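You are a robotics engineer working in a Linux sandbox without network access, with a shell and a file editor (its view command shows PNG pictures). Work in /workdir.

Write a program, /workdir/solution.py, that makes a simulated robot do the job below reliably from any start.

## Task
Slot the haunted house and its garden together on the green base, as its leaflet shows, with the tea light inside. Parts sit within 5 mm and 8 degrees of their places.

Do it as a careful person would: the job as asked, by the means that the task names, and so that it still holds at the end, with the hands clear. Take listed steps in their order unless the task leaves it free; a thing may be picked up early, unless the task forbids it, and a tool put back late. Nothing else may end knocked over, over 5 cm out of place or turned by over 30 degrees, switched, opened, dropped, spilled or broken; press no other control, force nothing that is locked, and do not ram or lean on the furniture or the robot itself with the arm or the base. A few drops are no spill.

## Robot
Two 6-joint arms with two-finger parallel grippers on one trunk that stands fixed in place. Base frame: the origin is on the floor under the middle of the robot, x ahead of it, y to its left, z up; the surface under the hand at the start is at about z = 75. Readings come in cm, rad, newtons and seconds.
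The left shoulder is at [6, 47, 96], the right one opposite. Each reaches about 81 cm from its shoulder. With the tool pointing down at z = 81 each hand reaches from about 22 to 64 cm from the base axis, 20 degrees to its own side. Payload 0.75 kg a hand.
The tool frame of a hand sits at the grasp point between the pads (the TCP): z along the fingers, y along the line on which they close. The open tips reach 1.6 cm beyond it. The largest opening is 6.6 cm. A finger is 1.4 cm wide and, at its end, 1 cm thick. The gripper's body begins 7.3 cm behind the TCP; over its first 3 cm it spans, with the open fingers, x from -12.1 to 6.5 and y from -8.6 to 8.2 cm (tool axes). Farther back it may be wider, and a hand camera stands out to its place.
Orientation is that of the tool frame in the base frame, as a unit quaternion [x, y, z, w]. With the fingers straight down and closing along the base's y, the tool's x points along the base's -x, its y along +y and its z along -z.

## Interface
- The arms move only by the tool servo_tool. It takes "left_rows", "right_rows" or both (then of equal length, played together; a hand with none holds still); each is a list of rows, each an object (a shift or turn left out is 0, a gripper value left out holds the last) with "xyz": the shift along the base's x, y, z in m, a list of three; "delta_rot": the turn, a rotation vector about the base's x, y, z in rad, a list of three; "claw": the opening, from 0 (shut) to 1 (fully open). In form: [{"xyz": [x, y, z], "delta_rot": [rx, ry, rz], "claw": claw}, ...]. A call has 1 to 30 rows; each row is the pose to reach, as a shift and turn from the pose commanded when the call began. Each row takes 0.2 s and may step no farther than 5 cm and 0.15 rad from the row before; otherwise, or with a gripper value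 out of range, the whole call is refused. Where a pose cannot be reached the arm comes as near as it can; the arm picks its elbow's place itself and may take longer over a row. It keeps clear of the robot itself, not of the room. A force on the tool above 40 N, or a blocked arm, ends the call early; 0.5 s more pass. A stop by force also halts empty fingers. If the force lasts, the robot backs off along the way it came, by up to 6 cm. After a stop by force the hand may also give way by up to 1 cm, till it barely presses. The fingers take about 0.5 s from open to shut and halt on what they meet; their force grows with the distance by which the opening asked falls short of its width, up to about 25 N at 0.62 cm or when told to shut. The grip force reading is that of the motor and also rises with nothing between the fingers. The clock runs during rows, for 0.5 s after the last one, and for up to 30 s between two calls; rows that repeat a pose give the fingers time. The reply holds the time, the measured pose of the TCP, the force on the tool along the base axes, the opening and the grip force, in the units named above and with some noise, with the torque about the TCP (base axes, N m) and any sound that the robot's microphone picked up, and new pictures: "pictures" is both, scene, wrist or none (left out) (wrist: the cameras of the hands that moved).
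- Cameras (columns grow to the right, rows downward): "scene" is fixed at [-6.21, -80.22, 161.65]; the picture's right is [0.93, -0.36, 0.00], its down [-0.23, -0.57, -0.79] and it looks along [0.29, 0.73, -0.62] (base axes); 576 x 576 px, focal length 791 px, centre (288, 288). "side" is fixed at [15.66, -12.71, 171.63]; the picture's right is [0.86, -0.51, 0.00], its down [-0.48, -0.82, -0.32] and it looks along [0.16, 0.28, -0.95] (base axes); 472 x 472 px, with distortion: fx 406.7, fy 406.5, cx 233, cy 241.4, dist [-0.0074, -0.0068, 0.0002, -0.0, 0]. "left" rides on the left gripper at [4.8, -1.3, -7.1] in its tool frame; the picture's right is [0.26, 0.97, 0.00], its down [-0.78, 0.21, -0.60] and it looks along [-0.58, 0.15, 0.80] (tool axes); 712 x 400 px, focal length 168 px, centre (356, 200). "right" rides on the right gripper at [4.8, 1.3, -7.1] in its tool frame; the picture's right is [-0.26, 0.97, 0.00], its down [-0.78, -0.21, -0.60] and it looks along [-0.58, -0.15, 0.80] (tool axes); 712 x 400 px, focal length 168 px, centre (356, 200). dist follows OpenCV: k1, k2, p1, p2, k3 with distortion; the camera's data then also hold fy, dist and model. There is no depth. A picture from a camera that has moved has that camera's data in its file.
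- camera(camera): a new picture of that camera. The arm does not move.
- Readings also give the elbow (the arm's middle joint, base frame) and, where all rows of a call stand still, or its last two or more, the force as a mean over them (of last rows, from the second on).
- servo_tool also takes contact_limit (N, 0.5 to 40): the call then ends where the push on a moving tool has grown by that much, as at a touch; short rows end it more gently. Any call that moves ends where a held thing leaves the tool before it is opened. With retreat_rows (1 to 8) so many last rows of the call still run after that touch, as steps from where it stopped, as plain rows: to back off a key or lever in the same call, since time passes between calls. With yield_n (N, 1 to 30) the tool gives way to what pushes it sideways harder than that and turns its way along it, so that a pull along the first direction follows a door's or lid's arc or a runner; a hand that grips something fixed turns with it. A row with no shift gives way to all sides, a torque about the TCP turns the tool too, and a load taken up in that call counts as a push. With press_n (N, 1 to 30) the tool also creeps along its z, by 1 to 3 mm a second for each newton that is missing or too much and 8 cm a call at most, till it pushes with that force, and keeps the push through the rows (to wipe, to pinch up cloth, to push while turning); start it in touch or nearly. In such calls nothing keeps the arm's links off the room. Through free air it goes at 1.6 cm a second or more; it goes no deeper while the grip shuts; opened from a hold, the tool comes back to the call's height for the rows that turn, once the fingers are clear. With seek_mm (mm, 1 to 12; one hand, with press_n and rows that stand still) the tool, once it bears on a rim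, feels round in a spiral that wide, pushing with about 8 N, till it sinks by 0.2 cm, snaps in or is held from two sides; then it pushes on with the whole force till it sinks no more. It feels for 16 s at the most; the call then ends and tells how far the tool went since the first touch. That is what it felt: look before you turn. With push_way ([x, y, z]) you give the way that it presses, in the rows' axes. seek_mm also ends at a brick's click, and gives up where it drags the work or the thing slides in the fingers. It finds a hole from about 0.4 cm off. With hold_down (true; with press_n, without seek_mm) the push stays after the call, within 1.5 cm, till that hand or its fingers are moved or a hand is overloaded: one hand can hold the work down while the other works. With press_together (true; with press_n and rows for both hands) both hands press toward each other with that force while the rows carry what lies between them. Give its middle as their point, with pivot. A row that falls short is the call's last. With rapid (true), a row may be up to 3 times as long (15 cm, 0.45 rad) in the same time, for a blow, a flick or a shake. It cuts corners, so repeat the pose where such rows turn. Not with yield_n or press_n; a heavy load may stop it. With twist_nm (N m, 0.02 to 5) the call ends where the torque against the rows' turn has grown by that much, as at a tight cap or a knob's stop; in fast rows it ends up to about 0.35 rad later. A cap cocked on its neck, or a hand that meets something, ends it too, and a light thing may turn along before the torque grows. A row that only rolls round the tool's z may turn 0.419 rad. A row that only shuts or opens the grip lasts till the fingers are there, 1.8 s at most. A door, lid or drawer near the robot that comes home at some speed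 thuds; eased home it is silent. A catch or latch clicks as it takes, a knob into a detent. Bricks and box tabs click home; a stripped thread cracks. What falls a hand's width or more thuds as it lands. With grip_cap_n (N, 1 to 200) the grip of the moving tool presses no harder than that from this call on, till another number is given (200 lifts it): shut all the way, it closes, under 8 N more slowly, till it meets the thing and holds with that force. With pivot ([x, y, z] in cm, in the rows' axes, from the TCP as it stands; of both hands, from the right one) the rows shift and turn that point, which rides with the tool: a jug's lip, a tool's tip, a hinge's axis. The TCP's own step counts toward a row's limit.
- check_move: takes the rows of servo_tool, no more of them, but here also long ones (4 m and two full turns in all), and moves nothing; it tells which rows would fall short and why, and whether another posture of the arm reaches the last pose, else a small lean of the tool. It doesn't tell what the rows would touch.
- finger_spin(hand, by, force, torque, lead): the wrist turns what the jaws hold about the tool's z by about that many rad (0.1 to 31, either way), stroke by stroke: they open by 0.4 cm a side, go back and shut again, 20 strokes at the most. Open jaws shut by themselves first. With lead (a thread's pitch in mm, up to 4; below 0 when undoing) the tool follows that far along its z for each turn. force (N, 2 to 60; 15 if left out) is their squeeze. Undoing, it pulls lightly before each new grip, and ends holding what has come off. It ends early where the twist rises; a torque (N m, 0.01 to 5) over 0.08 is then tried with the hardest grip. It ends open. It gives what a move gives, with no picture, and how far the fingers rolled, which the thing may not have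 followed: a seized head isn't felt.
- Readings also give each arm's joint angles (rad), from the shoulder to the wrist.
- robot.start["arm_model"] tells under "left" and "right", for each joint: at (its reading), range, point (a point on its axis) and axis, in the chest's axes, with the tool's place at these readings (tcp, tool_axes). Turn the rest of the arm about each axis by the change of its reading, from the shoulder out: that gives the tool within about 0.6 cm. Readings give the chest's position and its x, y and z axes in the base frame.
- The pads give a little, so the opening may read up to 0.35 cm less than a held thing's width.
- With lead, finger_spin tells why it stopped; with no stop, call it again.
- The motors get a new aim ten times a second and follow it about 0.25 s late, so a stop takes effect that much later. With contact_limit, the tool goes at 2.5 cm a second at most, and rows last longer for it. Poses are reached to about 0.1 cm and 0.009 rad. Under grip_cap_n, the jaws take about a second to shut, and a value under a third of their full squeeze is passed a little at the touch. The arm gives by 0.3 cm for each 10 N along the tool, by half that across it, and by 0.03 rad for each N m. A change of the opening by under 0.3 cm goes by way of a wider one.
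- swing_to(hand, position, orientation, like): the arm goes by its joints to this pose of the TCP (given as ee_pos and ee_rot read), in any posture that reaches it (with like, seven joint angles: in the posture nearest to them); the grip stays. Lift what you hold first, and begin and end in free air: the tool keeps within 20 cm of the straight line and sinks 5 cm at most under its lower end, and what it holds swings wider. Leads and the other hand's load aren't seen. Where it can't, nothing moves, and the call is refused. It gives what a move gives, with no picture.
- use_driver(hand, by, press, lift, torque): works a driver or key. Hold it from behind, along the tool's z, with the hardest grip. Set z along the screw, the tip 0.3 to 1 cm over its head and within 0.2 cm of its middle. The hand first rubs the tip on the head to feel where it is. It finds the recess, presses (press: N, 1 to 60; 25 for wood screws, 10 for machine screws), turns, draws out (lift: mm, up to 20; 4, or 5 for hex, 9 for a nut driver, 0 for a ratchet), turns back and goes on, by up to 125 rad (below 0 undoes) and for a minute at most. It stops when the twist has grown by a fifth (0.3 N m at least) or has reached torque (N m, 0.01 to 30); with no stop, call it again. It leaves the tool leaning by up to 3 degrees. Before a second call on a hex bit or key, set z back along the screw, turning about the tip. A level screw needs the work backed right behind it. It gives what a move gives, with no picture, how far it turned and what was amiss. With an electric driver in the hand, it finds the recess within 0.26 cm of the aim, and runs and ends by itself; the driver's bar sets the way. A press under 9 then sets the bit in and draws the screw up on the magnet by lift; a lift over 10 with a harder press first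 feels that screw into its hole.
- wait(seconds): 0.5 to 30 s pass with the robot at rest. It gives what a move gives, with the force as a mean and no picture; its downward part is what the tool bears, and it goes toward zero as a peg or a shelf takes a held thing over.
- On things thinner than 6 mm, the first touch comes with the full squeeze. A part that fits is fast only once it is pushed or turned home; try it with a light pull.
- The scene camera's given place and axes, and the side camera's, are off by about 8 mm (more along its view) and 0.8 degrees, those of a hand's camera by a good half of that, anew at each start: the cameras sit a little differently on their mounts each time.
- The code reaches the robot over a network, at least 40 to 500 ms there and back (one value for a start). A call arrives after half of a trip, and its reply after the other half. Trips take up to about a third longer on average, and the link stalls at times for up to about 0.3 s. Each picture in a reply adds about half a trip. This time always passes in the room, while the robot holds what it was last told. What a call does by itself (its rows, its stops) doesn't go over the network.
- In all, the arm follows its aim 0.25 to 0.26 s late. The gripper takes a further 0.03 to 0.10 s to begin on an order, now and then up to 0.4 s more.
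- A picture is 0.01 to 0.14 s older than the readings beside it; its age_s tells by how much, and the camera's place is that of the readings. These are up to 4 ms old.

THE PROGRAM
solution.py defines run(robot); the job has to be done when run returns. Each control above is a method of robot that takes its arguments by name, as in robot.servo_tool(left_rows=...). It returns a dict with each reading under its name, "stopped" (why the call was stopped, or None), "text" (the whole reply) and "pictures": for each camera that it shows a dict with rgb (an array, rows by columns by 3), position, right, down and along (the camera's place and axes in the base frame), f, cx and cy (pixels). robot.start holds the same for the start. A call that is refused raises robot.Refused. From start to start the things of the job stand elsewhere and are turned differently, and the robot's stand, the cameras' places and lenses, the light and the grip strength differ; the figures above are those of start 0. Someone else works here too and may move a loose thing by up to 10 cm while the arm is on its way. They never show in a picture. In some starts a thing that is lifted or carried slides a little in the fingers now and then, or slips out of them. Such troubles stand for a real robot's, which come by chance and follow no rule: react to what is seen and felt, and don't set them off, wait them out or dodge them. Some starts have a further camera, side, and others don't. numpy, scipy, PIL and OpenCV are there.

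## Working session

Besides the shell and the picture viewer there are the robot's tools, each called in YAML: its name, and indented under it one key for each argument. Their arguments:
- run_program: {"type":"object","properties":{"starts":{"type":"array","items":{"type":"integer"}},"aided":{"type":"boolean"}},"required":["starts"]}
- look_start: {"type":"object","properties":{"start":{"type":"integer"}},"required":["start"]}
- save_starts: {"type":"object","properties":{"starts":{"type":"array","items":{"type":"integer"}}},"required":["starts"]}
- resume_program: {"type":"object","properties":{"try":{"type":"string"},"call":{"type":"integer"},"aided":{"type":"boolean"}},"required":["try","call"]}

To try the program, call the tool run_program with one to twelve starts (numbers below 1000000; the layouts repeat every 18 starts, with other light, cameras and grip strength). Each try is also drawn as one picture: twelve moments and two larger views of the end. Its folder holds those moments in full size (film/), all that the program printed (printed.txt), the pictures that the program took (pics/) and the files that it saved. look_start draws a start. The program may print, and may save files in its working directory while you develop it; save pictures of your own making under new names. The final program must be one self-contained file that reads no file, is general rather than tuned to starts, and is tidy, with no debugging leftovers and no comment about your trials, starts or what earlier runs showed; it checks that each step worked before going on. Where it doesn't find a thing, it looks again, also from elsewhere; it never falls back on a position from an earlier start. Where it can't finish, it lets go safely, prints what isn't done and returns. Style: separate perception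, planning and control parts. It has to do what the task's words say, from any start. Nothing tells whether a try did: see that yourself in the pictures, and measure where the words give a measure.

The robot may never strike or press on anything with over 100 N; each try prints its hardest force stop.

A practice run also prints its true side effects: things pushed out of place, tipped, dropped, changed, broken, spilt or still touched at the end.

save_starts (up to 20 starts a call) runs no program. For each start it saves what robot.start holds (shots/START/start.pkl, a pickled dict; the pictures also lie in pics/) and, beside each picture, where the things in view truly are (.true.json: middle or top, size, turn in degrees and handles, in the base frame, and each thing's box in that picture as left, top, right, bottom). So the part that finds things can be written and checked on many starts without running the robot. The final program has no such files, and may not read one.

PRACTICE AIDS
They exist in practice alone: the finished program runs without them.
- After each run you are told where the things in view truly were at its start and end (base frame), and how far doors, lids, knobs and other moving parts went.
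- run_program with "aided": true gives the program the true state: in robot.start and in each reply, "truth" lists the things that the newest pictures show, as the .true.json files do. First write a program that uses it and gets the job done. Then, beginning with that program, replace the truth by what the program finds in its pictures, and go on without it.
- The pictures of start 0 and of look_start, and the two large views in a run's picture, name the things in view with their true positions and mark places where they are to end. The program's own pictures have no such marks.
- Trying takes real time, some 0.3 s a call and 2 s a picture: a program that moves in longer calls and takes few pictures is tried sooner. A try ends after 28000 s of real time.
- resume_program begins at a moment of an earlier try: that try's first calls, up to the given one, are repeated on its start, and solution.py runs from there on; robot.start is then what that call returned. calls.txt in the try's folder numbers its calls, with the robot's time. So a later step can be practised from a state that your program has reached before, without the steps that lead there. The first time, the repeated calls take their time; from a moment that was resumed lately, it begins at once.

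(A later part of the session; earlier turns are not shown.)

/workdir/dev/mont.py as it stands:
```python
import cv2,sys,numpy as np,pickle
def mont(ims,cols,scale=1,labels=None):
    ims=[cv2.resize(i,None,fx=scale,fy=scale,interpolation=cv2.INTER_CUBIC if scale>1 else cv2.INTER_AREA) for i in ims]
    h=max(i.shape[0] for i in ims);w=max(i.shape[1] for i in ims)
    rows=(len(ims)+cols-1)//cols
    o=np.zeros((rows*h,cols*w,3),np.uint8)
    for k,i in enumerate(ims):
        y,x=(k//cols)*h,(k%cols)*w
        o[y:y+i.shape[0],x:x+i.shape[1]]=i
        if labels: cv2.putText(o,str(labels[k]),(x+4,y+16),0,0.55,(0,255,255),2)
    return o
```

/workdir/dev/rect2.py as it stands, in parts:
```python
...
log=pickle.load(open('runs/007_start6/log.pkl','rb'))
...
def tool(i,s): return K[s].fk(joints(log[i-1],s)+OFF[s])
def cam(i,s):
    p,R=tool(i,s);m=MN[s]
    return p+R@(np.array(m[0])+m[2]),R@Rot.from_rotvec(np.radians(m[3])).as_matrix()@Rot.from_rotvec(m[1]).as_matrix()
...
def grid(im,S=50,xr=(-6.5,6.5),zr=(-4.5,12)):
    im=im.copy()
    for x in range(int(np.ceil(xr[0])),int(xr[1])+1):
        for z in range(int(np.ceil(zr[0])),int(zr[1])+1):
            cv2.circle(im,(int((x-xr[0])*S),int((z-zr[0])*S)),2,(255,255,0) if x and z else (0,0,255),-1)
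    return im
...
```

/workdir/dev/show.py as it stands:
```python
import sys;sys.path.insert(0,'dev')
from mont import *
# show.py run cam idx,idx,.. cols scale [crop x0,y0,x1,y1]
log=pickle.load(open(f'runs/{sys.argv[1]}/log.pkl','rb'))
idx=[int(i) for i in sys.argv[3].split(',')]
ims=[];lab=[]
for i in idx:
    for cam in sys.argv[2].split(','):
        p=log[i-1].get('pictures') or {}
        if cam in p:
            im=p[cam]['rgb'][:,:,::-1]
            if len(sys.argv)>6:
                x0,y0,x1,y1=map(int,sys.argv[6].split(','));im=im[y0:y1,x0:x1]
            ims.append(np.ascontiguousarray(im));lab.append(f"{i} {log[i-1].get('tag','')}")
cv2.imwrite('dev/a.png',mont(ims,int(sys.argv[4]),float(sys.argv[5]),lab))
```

View /workdir/dev/a.png

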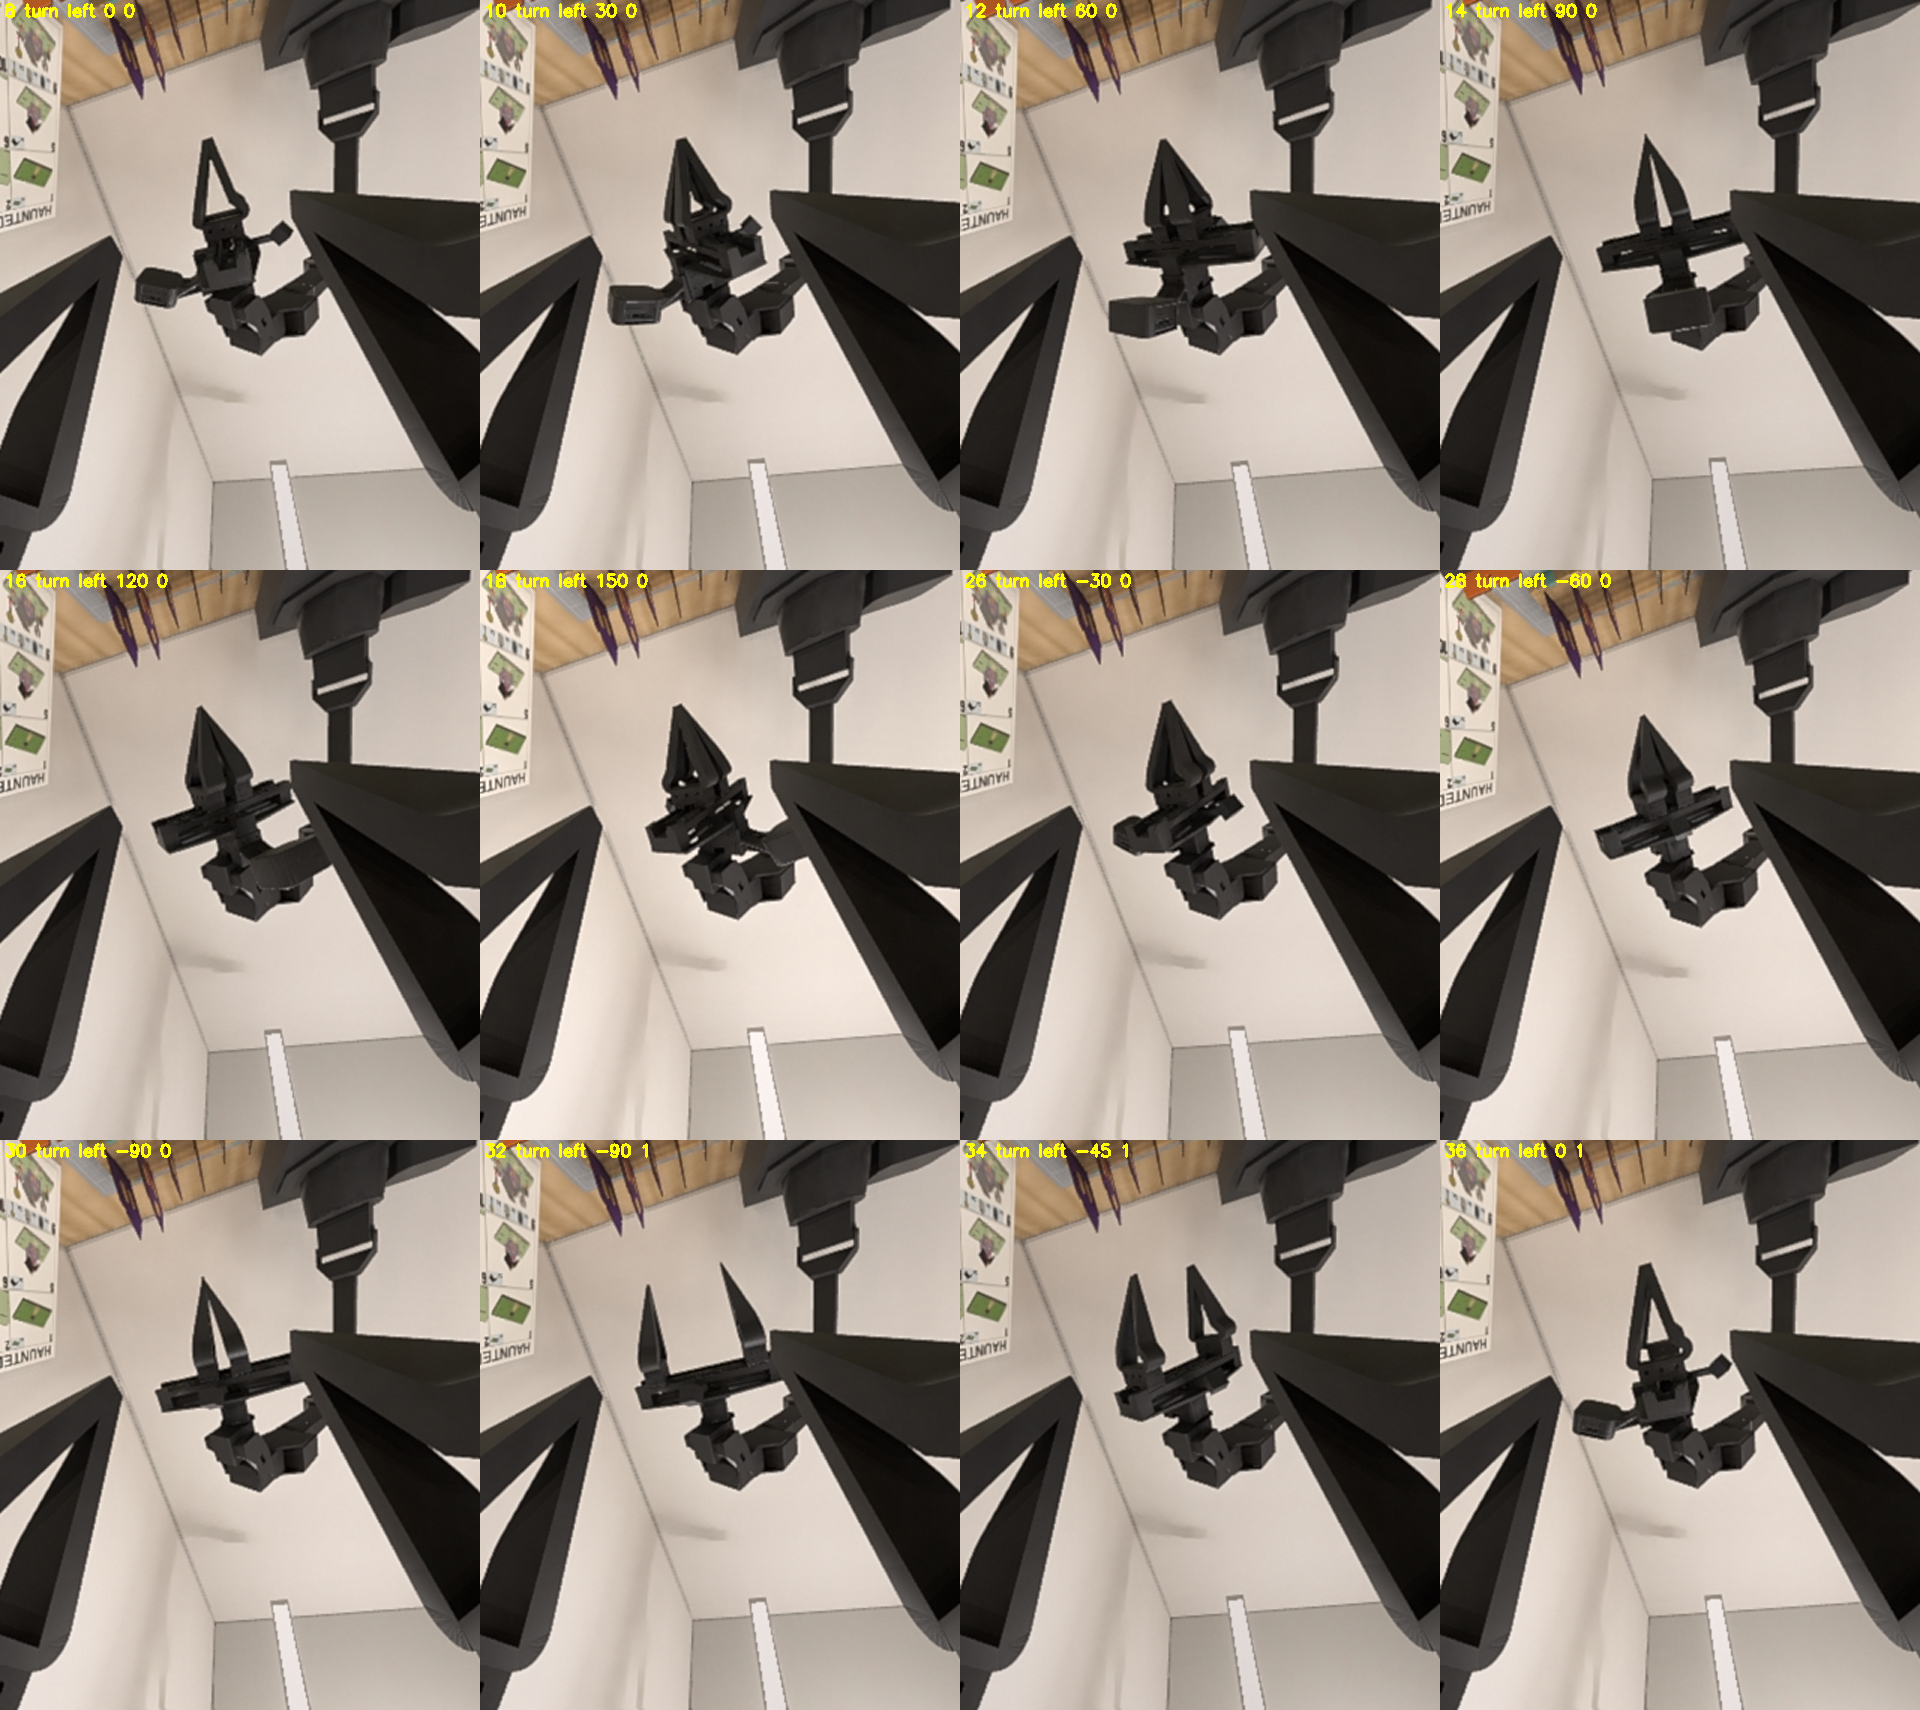

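```bash
cd /workdir; python3 dev/show.py 008_start6 left 45,47,48,49,73,75,76,77 4 1.2 160,0,560,260; cp dev/a.png dev/b.png
cat > dev/hull.py <<'E'
import sys;sys.path.insert(0,'dev')
import rect2;from rect2 import *
rect2.log=log=pickle.load(open('runs/008_start6/log.pkl','rb'))
S=8
xs=np.arange(-14,9,1/S);ys=np.arange(-10,10,1/S);zs=np.arange(-24,3,1/S)
ims=[]
for idx in (range(8,31,2),range(32,41,2)):
    G=np.stack(np.meshgrid(xs,ys,zs,indexing='ij'),-1).reshape(-1,3).astype(np.float32);keep=np.arange(len(G))
    for i in idx:
        c=log[i-1]['pictures']['right'];pc,Rc=cam(i,'right');p,R=tool(i,'left')
        q=(G[keep]@R.T+p-pc)@Rc;u=np.round(q[:,:2]/q[:,2:]*c['f']+[c['cx']-.5,c['cy']-.5]).astype(int)
        m=cv2.dilate((c['rgb'].mean(2)<150).astype(np.uint8),np.ones((2,2),np.uint8))
        ok=(u[:,1]>=400)|(u[:,1]<0)|(u[:,0]<0)|(u[:,0]>711)|(m[u[:,1].clip(0,399),u[:,0].clip(0,711)]>0);keep=keep[ok]
    V=np.zeros(len(G),bool);V[keep]=1;V=V.reshape(len(xs),len(ys),len(zs))
    for ax,h in((1,xs),(0,ys)):
        im=(255-np.minimum(V.sum(ax)*3+V.any(ax)*60,255)).T.astype(np.uint8);im=cv2.cvtColor(cv2.resize(im,None,fx=3,fy=3,interpolation=0),8)
        for a in range(int(h[0]),int(h[-1])+1):
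            for z in range(-24,3): cv2.circle(im,(int((a-h[0])*S*3),int((z+24)*S*3)),2 if a%5==0 and z%5==0 else 1,(0,0,255) if a%5==0 or z%5==0 else (255,200,0),-1)
        ims.append(cv2.copyMakeBorder(im,0,0,0,23*S*3-im.shape[1],0))
    if idx[0]==8:
        for z in (1.3,1,.5,0,-1,-2,-3,-4,-5,-5.5,-6,-6.5,-7,-7.5,-8,-9,-10,-11,-12,-13,-14,-16,-18):
            sl=V[:,:,np.argmin(abs(zs-z))];from scipy.ndimage import label,find_objects
            print(z,[(float(xs[o[0].start]),float(xs[o[0].stop-1]),float(ys[o[1].start]),float(ys[o[1].stop-1])) for o in find_objects(label(sl)[0]) if o[0].stop-o[0].start>2])
cv2.imwrite('dev/a.png',mont(ims,4,.85))
E
python3 dev/hull.py
```

```text
1.3 []
1 []
0.5 [(-0.25, 1.0, -0.375, 0.125)]
0 [(-0.375, 1.375, -0.625, 0.25)]
-1 [(-0.875, 0.375, -1.125, 0.75), (0.5, 1.625, -1.0, 0.875)]
-2 [(-1.375, 0.0, -0.25, 1.25), (-1.25, 0.0, -1.5, -0.625), (0.75, 1.75, -0.25, 0.25), (0.75, 1.75, 0.5, 1.25), (0.875, 1.75, -1.375, -0.5)]
-3 [(-1.875, -0.375, 0.375, 1.75), (-1.75, -0.375, -0.25, 0.125), (-1.625, -0.25, -2.0, -0.625), (0.875, 2.0, 0.5, 1.875), (1.0, 2.0, -1.875, -0.625), (1.0, 2.0, -0.125, 0.125)]
-4 [(-2.25, -0.75, 0.5, 2.0), (-2.125, -0.75, -0.125, 0.0), (-2.0, -0.625, -2.375, -0.75), (1.125, 2.5, 0.0, 0.125), (1.125, 2.375, 0.625, 2.125), (1.25, 2.625, -2.125, -0.75)]
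-5 [(-2.625, -1.0, 0.5, 2.25), (-2.375, 3.0, -2.75, -0.75), (1.375, 3.0, 0.875, 2.375)]
-5.5 [(-2.75, 0.875, 0.5, 2.25), (-2.625, 3.125, -2.875, -0.875), (0.875, 3.25, 0.875, 2.25)]
-6 [(-2.375, 2.875, -2.75, -0.875), (-2.375, 3.125, 0.625, 2.5)]
-6.5 [(-2.875, 3.0, 0.375, 2.625), (-2.0, 2.25, -2.75, -0.875)]
-7 [(-2.875, 2.5, 0.25, 3.125), (-1.875, 2.25, -3.25, -0.25)]
-7.5 [(-2.375, 2.25, -6.875, 6.125), (-1.125, -0.75, 5.875, 6.5), (0.625, 1.0, -7.0, -6.875), (4.375, 5.375, -3.0, -1.75), (5.125, 5.75, -1.625, -1.125)]
-8 [(-2.875, 6.0, -7.5, 7.375)]
-9 [(-3.625, 6.0, -7.5, 7.5)]
-10 [(-10.375, -8.625, -2.25, 2.0), (-3.625, 3.5, -7.25, 7.375)]
-11 [(-11.0, -7.0, -4.5, 2.375), (-4.25, 2.625, -4.25, 4.875), (-0.625, 0.0, -5.0, -4.375), (7.5, 8.75, 9.25, 9.75)]
-12 [(-11.125, 2.75, -3.625, 2.625), (8.375, 8.875, 9.375, 9.625)]
-13 [(-10.25, 2.5, -3.0, 2.875), (7.25, 8.375, -0.75, 1.25)]
-14 [(-9.25, 2.125, -2.125, 2.5), (6.5, 8.625, -0.625, 0.875)]
-16 [(-3.5, 2.875, -3.5, 2.875)]
-18 [(-2.875, 5.125, -2.875, 3.25)]
```

View /workdir/dev/a.png

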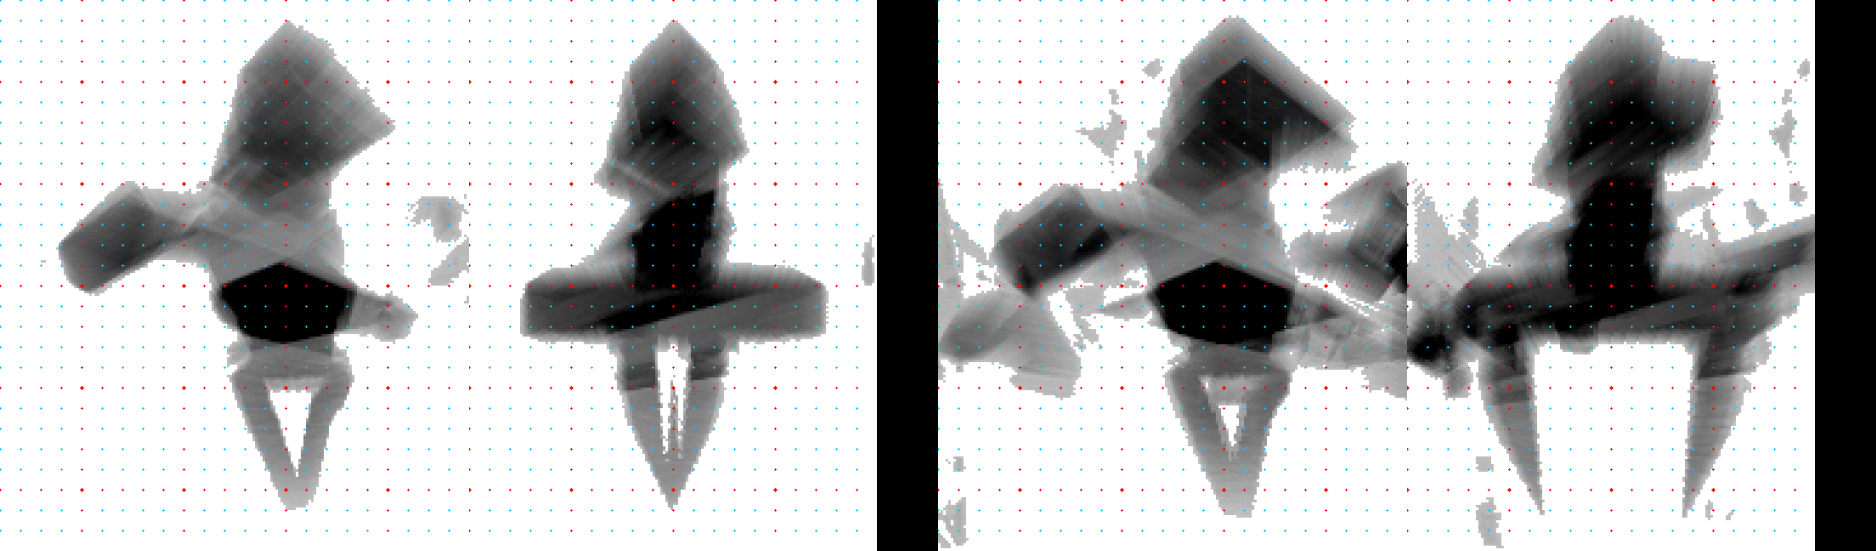

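View /workdir/dev/b.png

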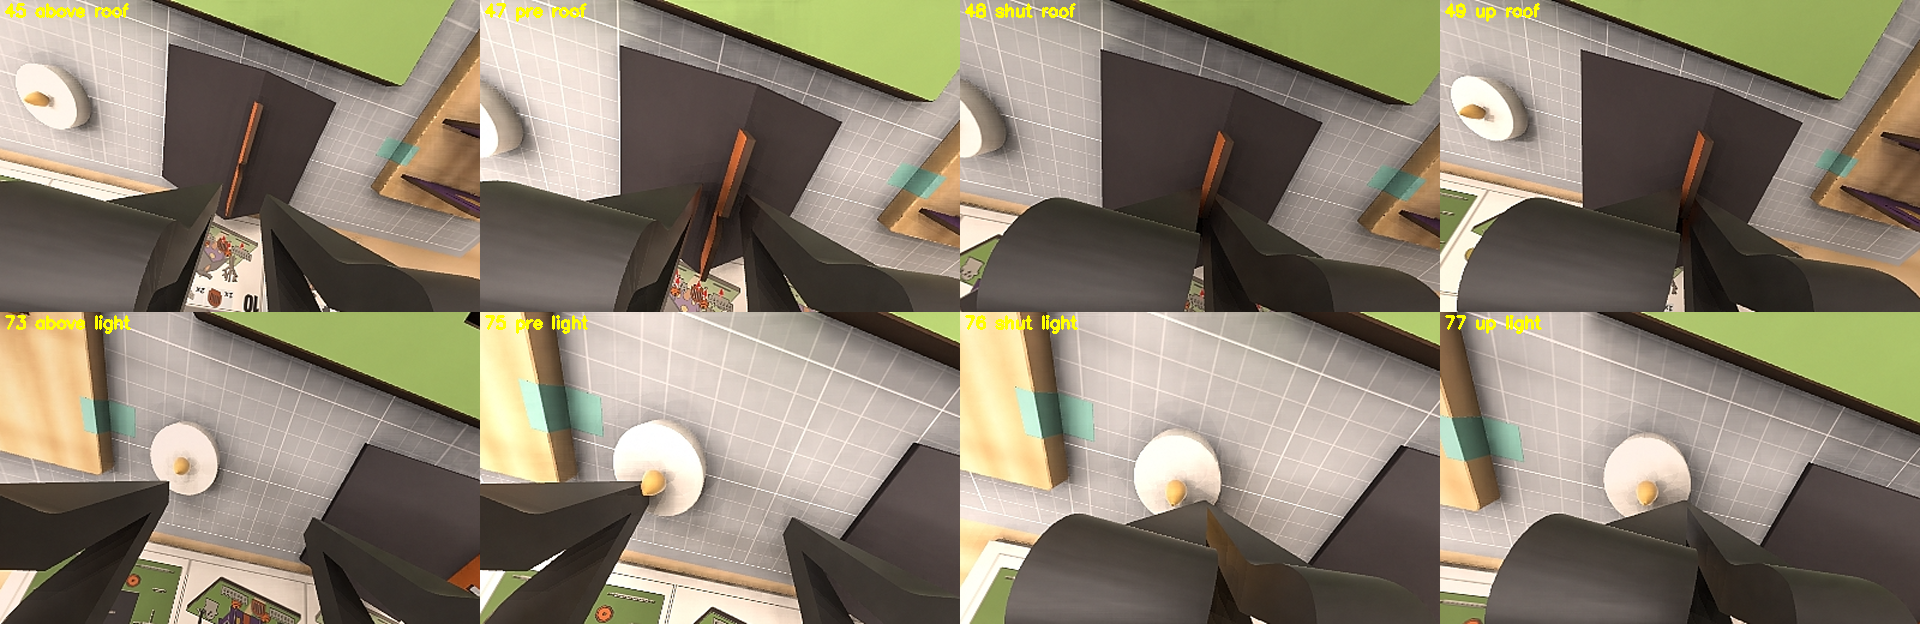

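```bash
cd /workdir; grep -E -A1 "^(6[6-9]|7[0-9]|9[4-9]) " runs/008_start6/printed.txt | cut -c1-260; python3 - <<'E'
import pickle
log=pickle.load(open('runs/008_start6/log.pkl','rb'))
for i in (71,72,73,74,75): print(log[i-1]['text'][:400])
E
python3 dev/show.py 008_start6 right,left 54,56,58,60,62,127,129,131,133,135 5 1.3 220,0,520,290
```

```text
66  left t 103.5 cmd [44.196 20.479 84.418] err [ 0.034 -0.109  0.412] [0.621 0.8   0.204] F [-0.8, 0.7, 0.9] gap 0.25 25.1 
   true err [-0.112  0.102 -0.083] [ 0.109 -0.215 -0.132]
67 down roof left t 105.8 cmd [44.295 20.365 81.189] err [ 0.165 -0.285  1.051] [ 0.543  0.432 -0.076] F [0.0, 0.0, 2.6] gap 0.25 24.9 stopped in row 7 (left hand): the force on the tool changed by as much as was asked; the commanded pose now lies on the row's
   true err [ 0.223 -0.267  0.473] [-0.049 -0.595 -0.376]
68 drop roof left t 107.4 cmd [44.295 20.365 81.189] err [ 0.165 -0.285  1.051] [ 0.543  0.432 -0.076] F [1.0, -0.4, 0.1] gap 1.93 0.0 
69  left t 109.3 cmd [44.1   20.695 99.05 ] err [ 0.36  -0.675 -0.08 ] [ 1.313  1.25  -0.358] F [0.1, 0.8, -3.1] gap 1.93 0.0 
   true err [ 0.254 -0.364 -1.039] [ 0.861  1.007 -0.208]
70  right t 112.9 cmd [ 27.431 -25.006 104.886] err [0.419 0.186 1.164] [0.016 0.928 0.474] F [-3.0, -2.6, -3.1] gap 6.61 0.1 
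   true err [-0.136 -0.133  0.143] [ 0.979 -0.339 -0.033]
71  left t 114.5 cmd [43.882  7.546 96.041] err [ 0.498 -0.276  0.809] [ 1.119  0.373 -0.334] F [-7.4, 7.9, -2.5] gap 6.6 0.0 
   true err [-0.01   0.368  0.92 ] [-0.166 -0.895 -0.142]
72  left t 116.1 cmd [43.89   7.158 81.309] err [ 0.64  -0.378  1.341] [ 0.623 -0.332 -0.196] F [1.1, -1.0, 2.3] gap 6.6 0.0 
73 above light left t 116.9 cmd [43.734  7.172 80.842] err [ 0.276 -0.142  0.998] [0.747 0.206 0.084] F [-4.6, 4.2, 0.6] gap 6.6 0.1 
   true err [-0.245  0.216 -0.339] [0.202 0.545 0.401]
74  left t 118.0 cmd [43.964  6.948 76.174] err [ 0.896 -0.548  2.156] [-0.345 -0.595  0.243] F [0.5, -0.3, 10.7] gap 6.55 0.0 
75 pre light left t 118.8 cmd [43.613  7.357 74.905] err [ 1.097 -1.157  3.505] [-1.63  -1.237  0.158] F [-6.0, 7.6, 18.5] gap 6.56 0.0 
   true err [ 0.384 -0.438  1.19 ] [-1.118 -0.729 -0.207]
76 shut light left t 120.6 cmd [43.613  7.357 74.905] err [ 1.087 -1.347  3.685] [-1.841 -1.698 -0.307] F [0.5, -1.8, 18.8] gap 0.0 19.1 
77 up light left t 122.1 cmd [43.317  8.251 78.581] err [ 0.213 -0.301 -0.021] [ 0.995  0.317 -0.462] F [6.4, -6.3, -2.0] gap 0.0 19.5 
   true err [-1.016  1.013 -3.615] [ 2.815  2.204 -0.256]
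78  left t 124.3 cmd [ 43.659   7.882 101.574] err [ 0.221 -0.392 -0.044] [ 1.03   0.266 -0.27 ] F [-3.4, 3.4, -0.8] gap 0.0 19.7 
   true err [-0.445  0.619 -0.346] [ 0.092 -0.088  0.526]
79  left t 126.1 cmd [ 31.888  12.512 106.995] err [ 0.802 -0.722 -0.245] [ 1.024  0.379 -0.317] F [3.8, -5.1, 3.4] gap 0.0 19.3 
80  left t 126.9 cmd [ 31.178  12.786 107.184] err [ 0.812 -0.686 -0.074] [ 0.903  0.195 -0.282] F [3.7, -4.1, 0.9] gap 0.0 19.3 
--
94  left t 154.0 cmd [44.151  6.921 79.876] err [ 0.619 -0.381  0.744] [ 0.281  0.058 -0.005] F [1.3, -1.1, 2.1] gap 0.0 19.2 
95  left t 154.8 cmd [43.844  7.119 79.287] err [ 0.456 -0.189  0.313] [ 0.371 -0.254  0.197] F [1.6, -2.8, -0.2] gap 0.0 19.5 
   true err [-0.11   0.107 -0.489] [-0.034 -0.205  0.05 ]
96 down light left t 156.4 cmd [43.944  7.01  76.471] err [0.116 0.18  2.039] [0.776 0.344 0.192] F [-3.5, 3.1, -0.6] gap 0.0 19.7 stopped in row 5 (left hand): the force on the tool changed by as much as was asked; the commanded pose now lies on the row's lin
   true err [-0.286  0.264  1.648] [ 0.551  0.427 -0.16 ]
97 drop light left t 158.2 cmd [43.944  7.01  76.471] err [0.146 0.18  2.059] [0.78  0.229 0.192] F [-0.2, -0.1, 0.9] gap 6.63 0.1 
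98  left t 160.5 cmd [44.187  6.778 97.919] err [ 0.353 -0.078  1.411] [ 0.783  0.392 -0.432] F [-2.9, 3.2, -0.3] gap 6.63 0.1 
   true err [ 0.184 -0.173 -0.616] [-0.092  0.105 -0.381]
99  right t 161.3 cmd [ 29.983 -25.011 106.738] err [-0.383 -0.019  1.052] [-0.221  0.92   0.207] F [-4.2, -2.6, -2.5] gap 6.61 0.0 
   true err [-0.258 -0.205 -0.172] [-0.149  0.077 -0.137]
time_s: 114.5
left_ee_pos: [44.38, 7.27, 96.85]
left_ee_rot: [-0.045, 0.999, 0.008, 0.014]
left_wrist_force: [-7.4, 7.9, -2.5]
left_wrist_torque: [-0.01, -0.02, -0.03]
left_finger_gap: 6.6
left_gripper_force: 0.0
left_joint angles: [0.815, 0.784, 0.0, 0.66, -0.031, 1.693, 0.899]
left_elbow: [23.06, 28.78, 113.24]
right_ee_pos: [27.89, -24.97, 106.16]
right_ee_rot: [-0.029, 0.999, 0.014, 0.008]
rig
time_s: 116.1
left_ee_pos: [44.53, 6.78, 82.65]
left_ee_rot: [-0.043, 0.999, 0.005, 0.012]
left_wrist_force: [1.1, -1.0, 2.3]
left_wrist_torque: [0.05, 0.02, -0.01]
left_finger_gap: 6.6
left_gripper_force: 0.0
left_joint angles: [0.815, 0.864, 0.0, 0.99, -0.024, 1.279, 0.908]
left_elbow: [24.29, 27.6, 110.93]
right_ee_pos: [27.91, -24.96, 106.18]
right_ee_rot: [-0.029, 0.999, 0.014, 0.009]
right_w
time_s: 116.9
left_ee_pos: [44.01, 7.03, 81.84]
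left_ee_rot: [-0.043, 0.999, 0.012, 0.001]
left_wrist_force: [-4.6, 4.2, 0.6]
left_wrist_torque: [-0.01, -0.07, 0.02]
left_finger_gap: 6.6
left_gripper_force: 0.1
left_joint angles: [0.815, 0.878, 0.0, 0.991, -0.017, 1.29, 0.908]
left_elbow: [24.71, 27.48, 110.72]
right_ee_pos: [27.92, -24.96, 106.19]
right_ee_rot: [-0.028, 0.999, 0.015, 0.009]
right
time_s: 118.0
left_ee_pos: [44.86, 6.4, 78.33]
left_ee_rot: [-0.04, 0.999, 0.0, 0.012]
left_wrist_force: [0.5, -0.3, 10.7]
left_wrist_torque: [-0.32, 0.09, -0.03]
left_finger_gap: 6.55
left_gripper_force: 0.0
left_joint angles: [0.815, 0.937, 0.0, 0.995, -0.017, 1.194, 0.901]
left_elbow: [24.88, 26.67, 108.92]
right_ee_pos: [27.93, -24.95, 106.2]
right_ee_rot: [-0.028, 0.999, 0.015, 0.009]
right_w
time_s: 118.8
left_ee_pos: [44.71, 6.2, 78.41]
left_ee_rot: [-0.039, 0.999, -0.001, 0.011]
left_wrist_force: [-6.0, 7.6, 18.5]
left_wrist_torque: [-0.74, 0.11, 0.0]
left_finger_gap: 6.56
left_gripper_force: 0.0
left_joint angles: [0.815, 0.941, 0.0, 0.99, -0.017, 1.196, 0.897]
left_elbow: [25.04, 26.61, 109.06]
right_ee_pos: [27.93, -24.95, 106.21]
right_ee_rot: [-0.028, 0.999, 0.015, 0.009]
right
```

View /workdir/dev/a.png

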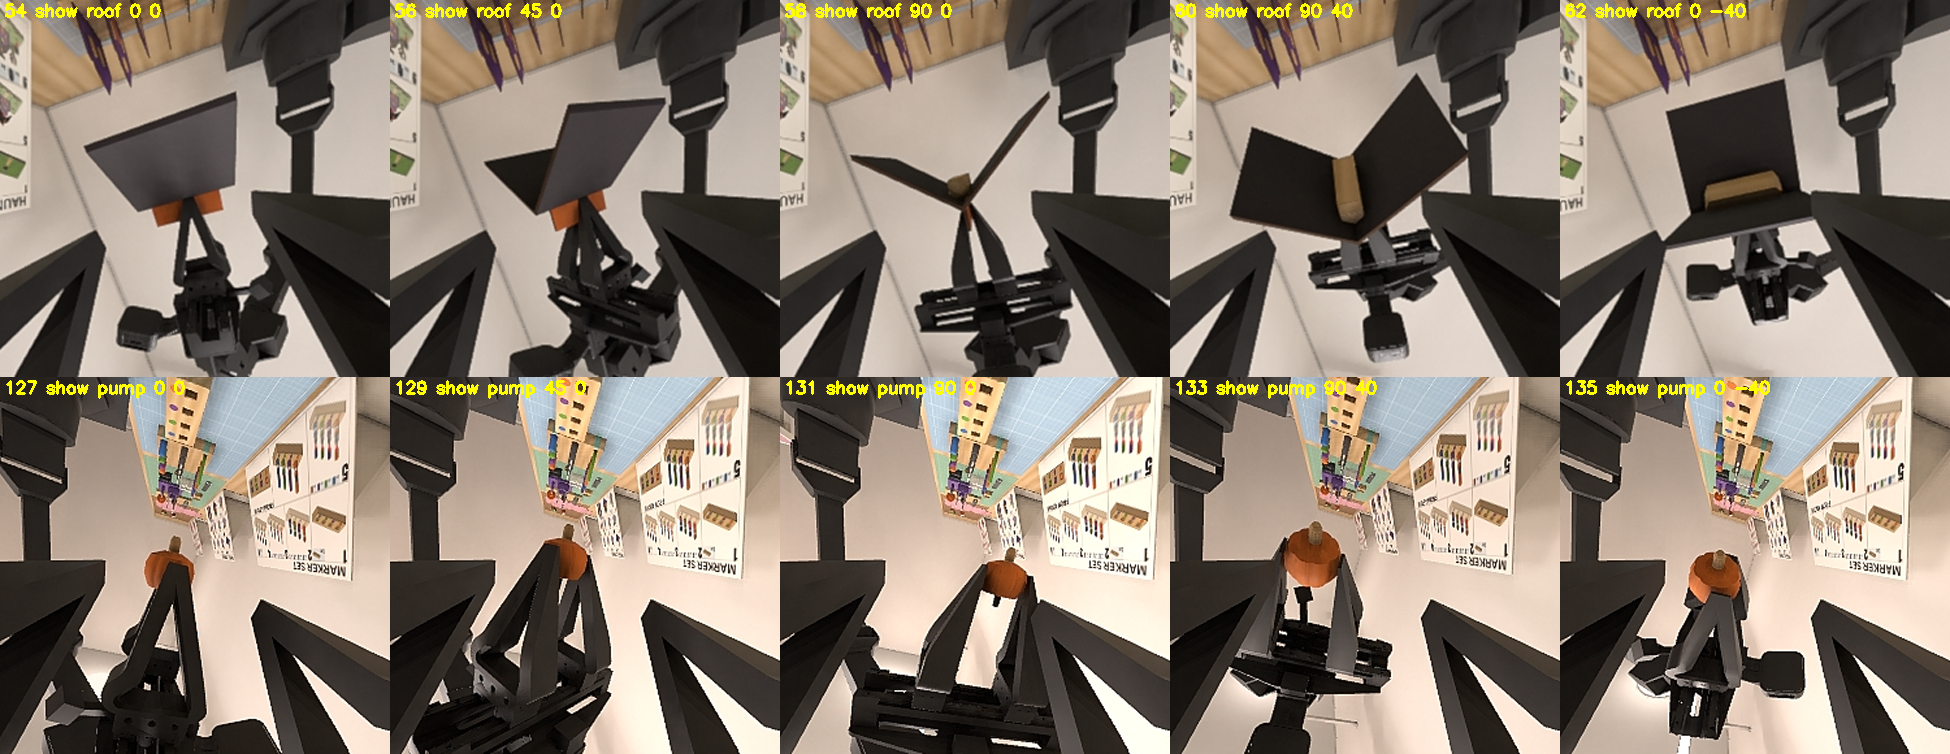

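```bash
cd /workdir; cat > dev/t2.py <<'E'
import sys;sys.path.insert(0,'dev')
import rect2;from rect2 import *
rect2.log=log=pickle.load(open('runs/008_start6/log.pkl','rb'))
def r_(i,X,Y,s='left'):
    u=160+(X%480)/1.2;v=(Y%312)/1.2
    c=log[i-1]['pictures'][s];p,R=cam(i,s);d=R@[(u-c['cx'])/c['f'],(v-c['cy'])/c['f'],1];return p,d/np.linalg.norm(d)
def z(r,h): return r[0]+r[1]*(h-r[0][2])/r[1][2]
for i,X,Y in((45,35,99),(49,1471,112),(73,181,466),(75,653,482),(77,1646,492)): print(i,z(r_(i,X,Y),78))
def rect(i,v,ax,off,S=50,xr=(-6.5,6.5),zr=(-1,7.5)):
    h='left' if v=='right' else 'right'
    c=log[i-1]['pictures'][v];pc,Rc=cam(i,v);p,R=tool(i,h)
    a,b=np.meshgrid(np.arange(xr[0],xr[1],1/S),np.arange(zr[0],zr[1],1/S))
    L=np.c_[a.ravel(),0*a.ravel()+off,b.ravel()]
    if ax==1: L=L[:,[1,0,2]]
    print(i,'cam in tool',R.T@(pc-p))
    q=(p+L@R.T-pc)@Rc;u=(q[:,:2]/q[:,2:]*c['f']+[c['cx']-.5,c['cy']-.5]).astype(np.float32).reshape(*a.shape,2)
    im=cv2.remap(c['rgb'][...,::-1].copy(),u[...,0],u[...,1],cv2.INTER_CUBIC)
    return grid((255*(im/255)**.7).astype(np.uint8),S,xr,zr)
ims=[rect(54,'right',0,0),rect(58,'right',1,-4.2),rect(62,'right',0,0),rect(127,'left',0,0,130,(-2.5,2.5),(-.5,2.77+.5))[:425],rect(131,'left',1,0,130,(-2.5,2.5),(-.5,3.27))[:425],rect(58,'right',1,-2.5)]
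cv2.imwrite('dev/a.png',mont(ims,3))
E
python3 dev/t2.py
```

```text
45 [44.095  6.654 78.   ]
49 [44.064  6.626 78.   ]
73 [43.222  3.641 78.   ]
75 [43.452  3.395 78.   ]
77 [42.134  6.121 78.   ]
54 cam in tool [  1.748 -20.523   3.611]
58 cam in tool [-19.605  -1.407   3.833]
62 cam in tool [  1.318 -12.323  15.458]
127 cam in tool [ 1.339 13.087  2.136]
131 cam in tool [-13.151   4.295   1.66 ]
58 cam in tool [-19.605  -1.407   3.833]
```

View /workdir/dev/a.png

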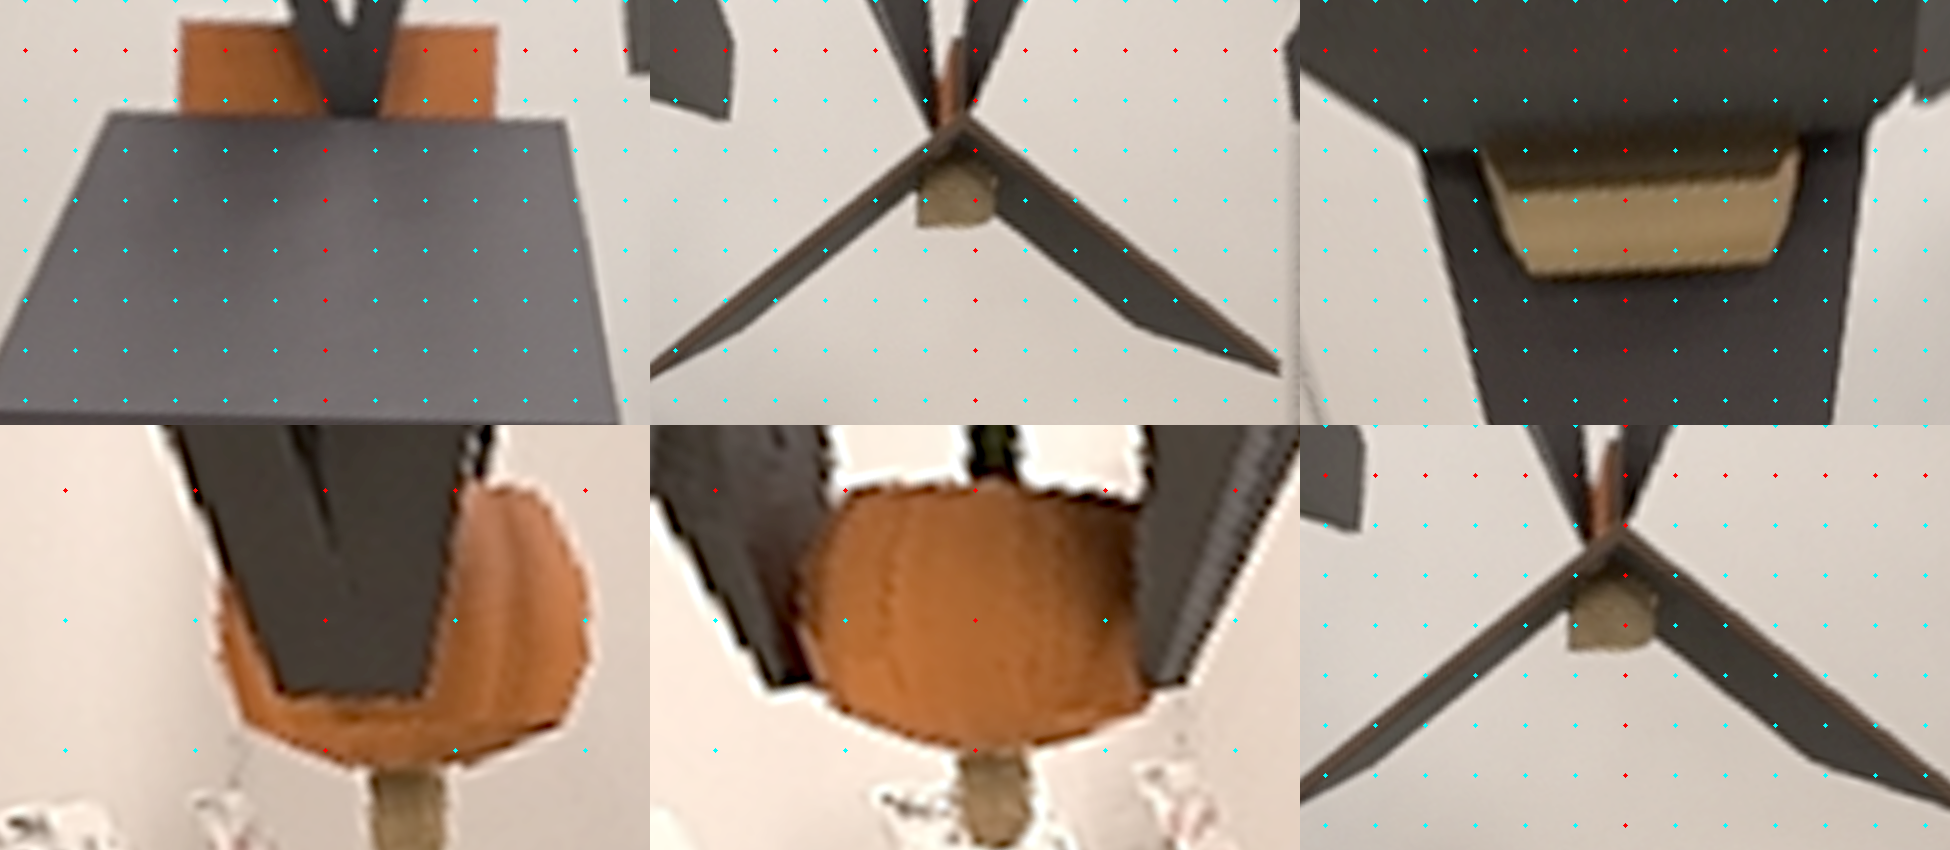

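```bash
cd /workdir
python3 - <<'E'
import sys;sys.path.insert(0,'dev')
from mont import *
ims=[];lab=[]
for s in range(18):
    st=pickle.load(open(f'shots/{s}/start.pkl','rb'))
    best=None
    a,b=np.meshgrid(np.arange(60,-50,-.25),np.arange(80,8,-.25))
    P=np.c_[b.ravel(),a.ravel(),75+0*a.ravel()]
    c=max([st['pictures'][k] for k in('scene','side')],key=lambda c:c['f']/np.linalg.norm(c['position']-np.array([40,5,75]))*abs(c['along'][2])**2)
    q=(P-c['position'])@np.c_[c['right'],c['down'],c['along']];u=(q[:,:2]/q[:,2:]*c['f']+[c['cx'],c['cy']]).astype(np.float32).reshape(*a.shape,2)
    ims.append(cv2.remap(c['rgb'][...,::-1].copy(),u[...,0],u[...,1],1));lab.append(str(s))
cv2.imwrite('dev/a.png',mont(ims,4,1.1,lab))
E
```

```text
(no output)
```

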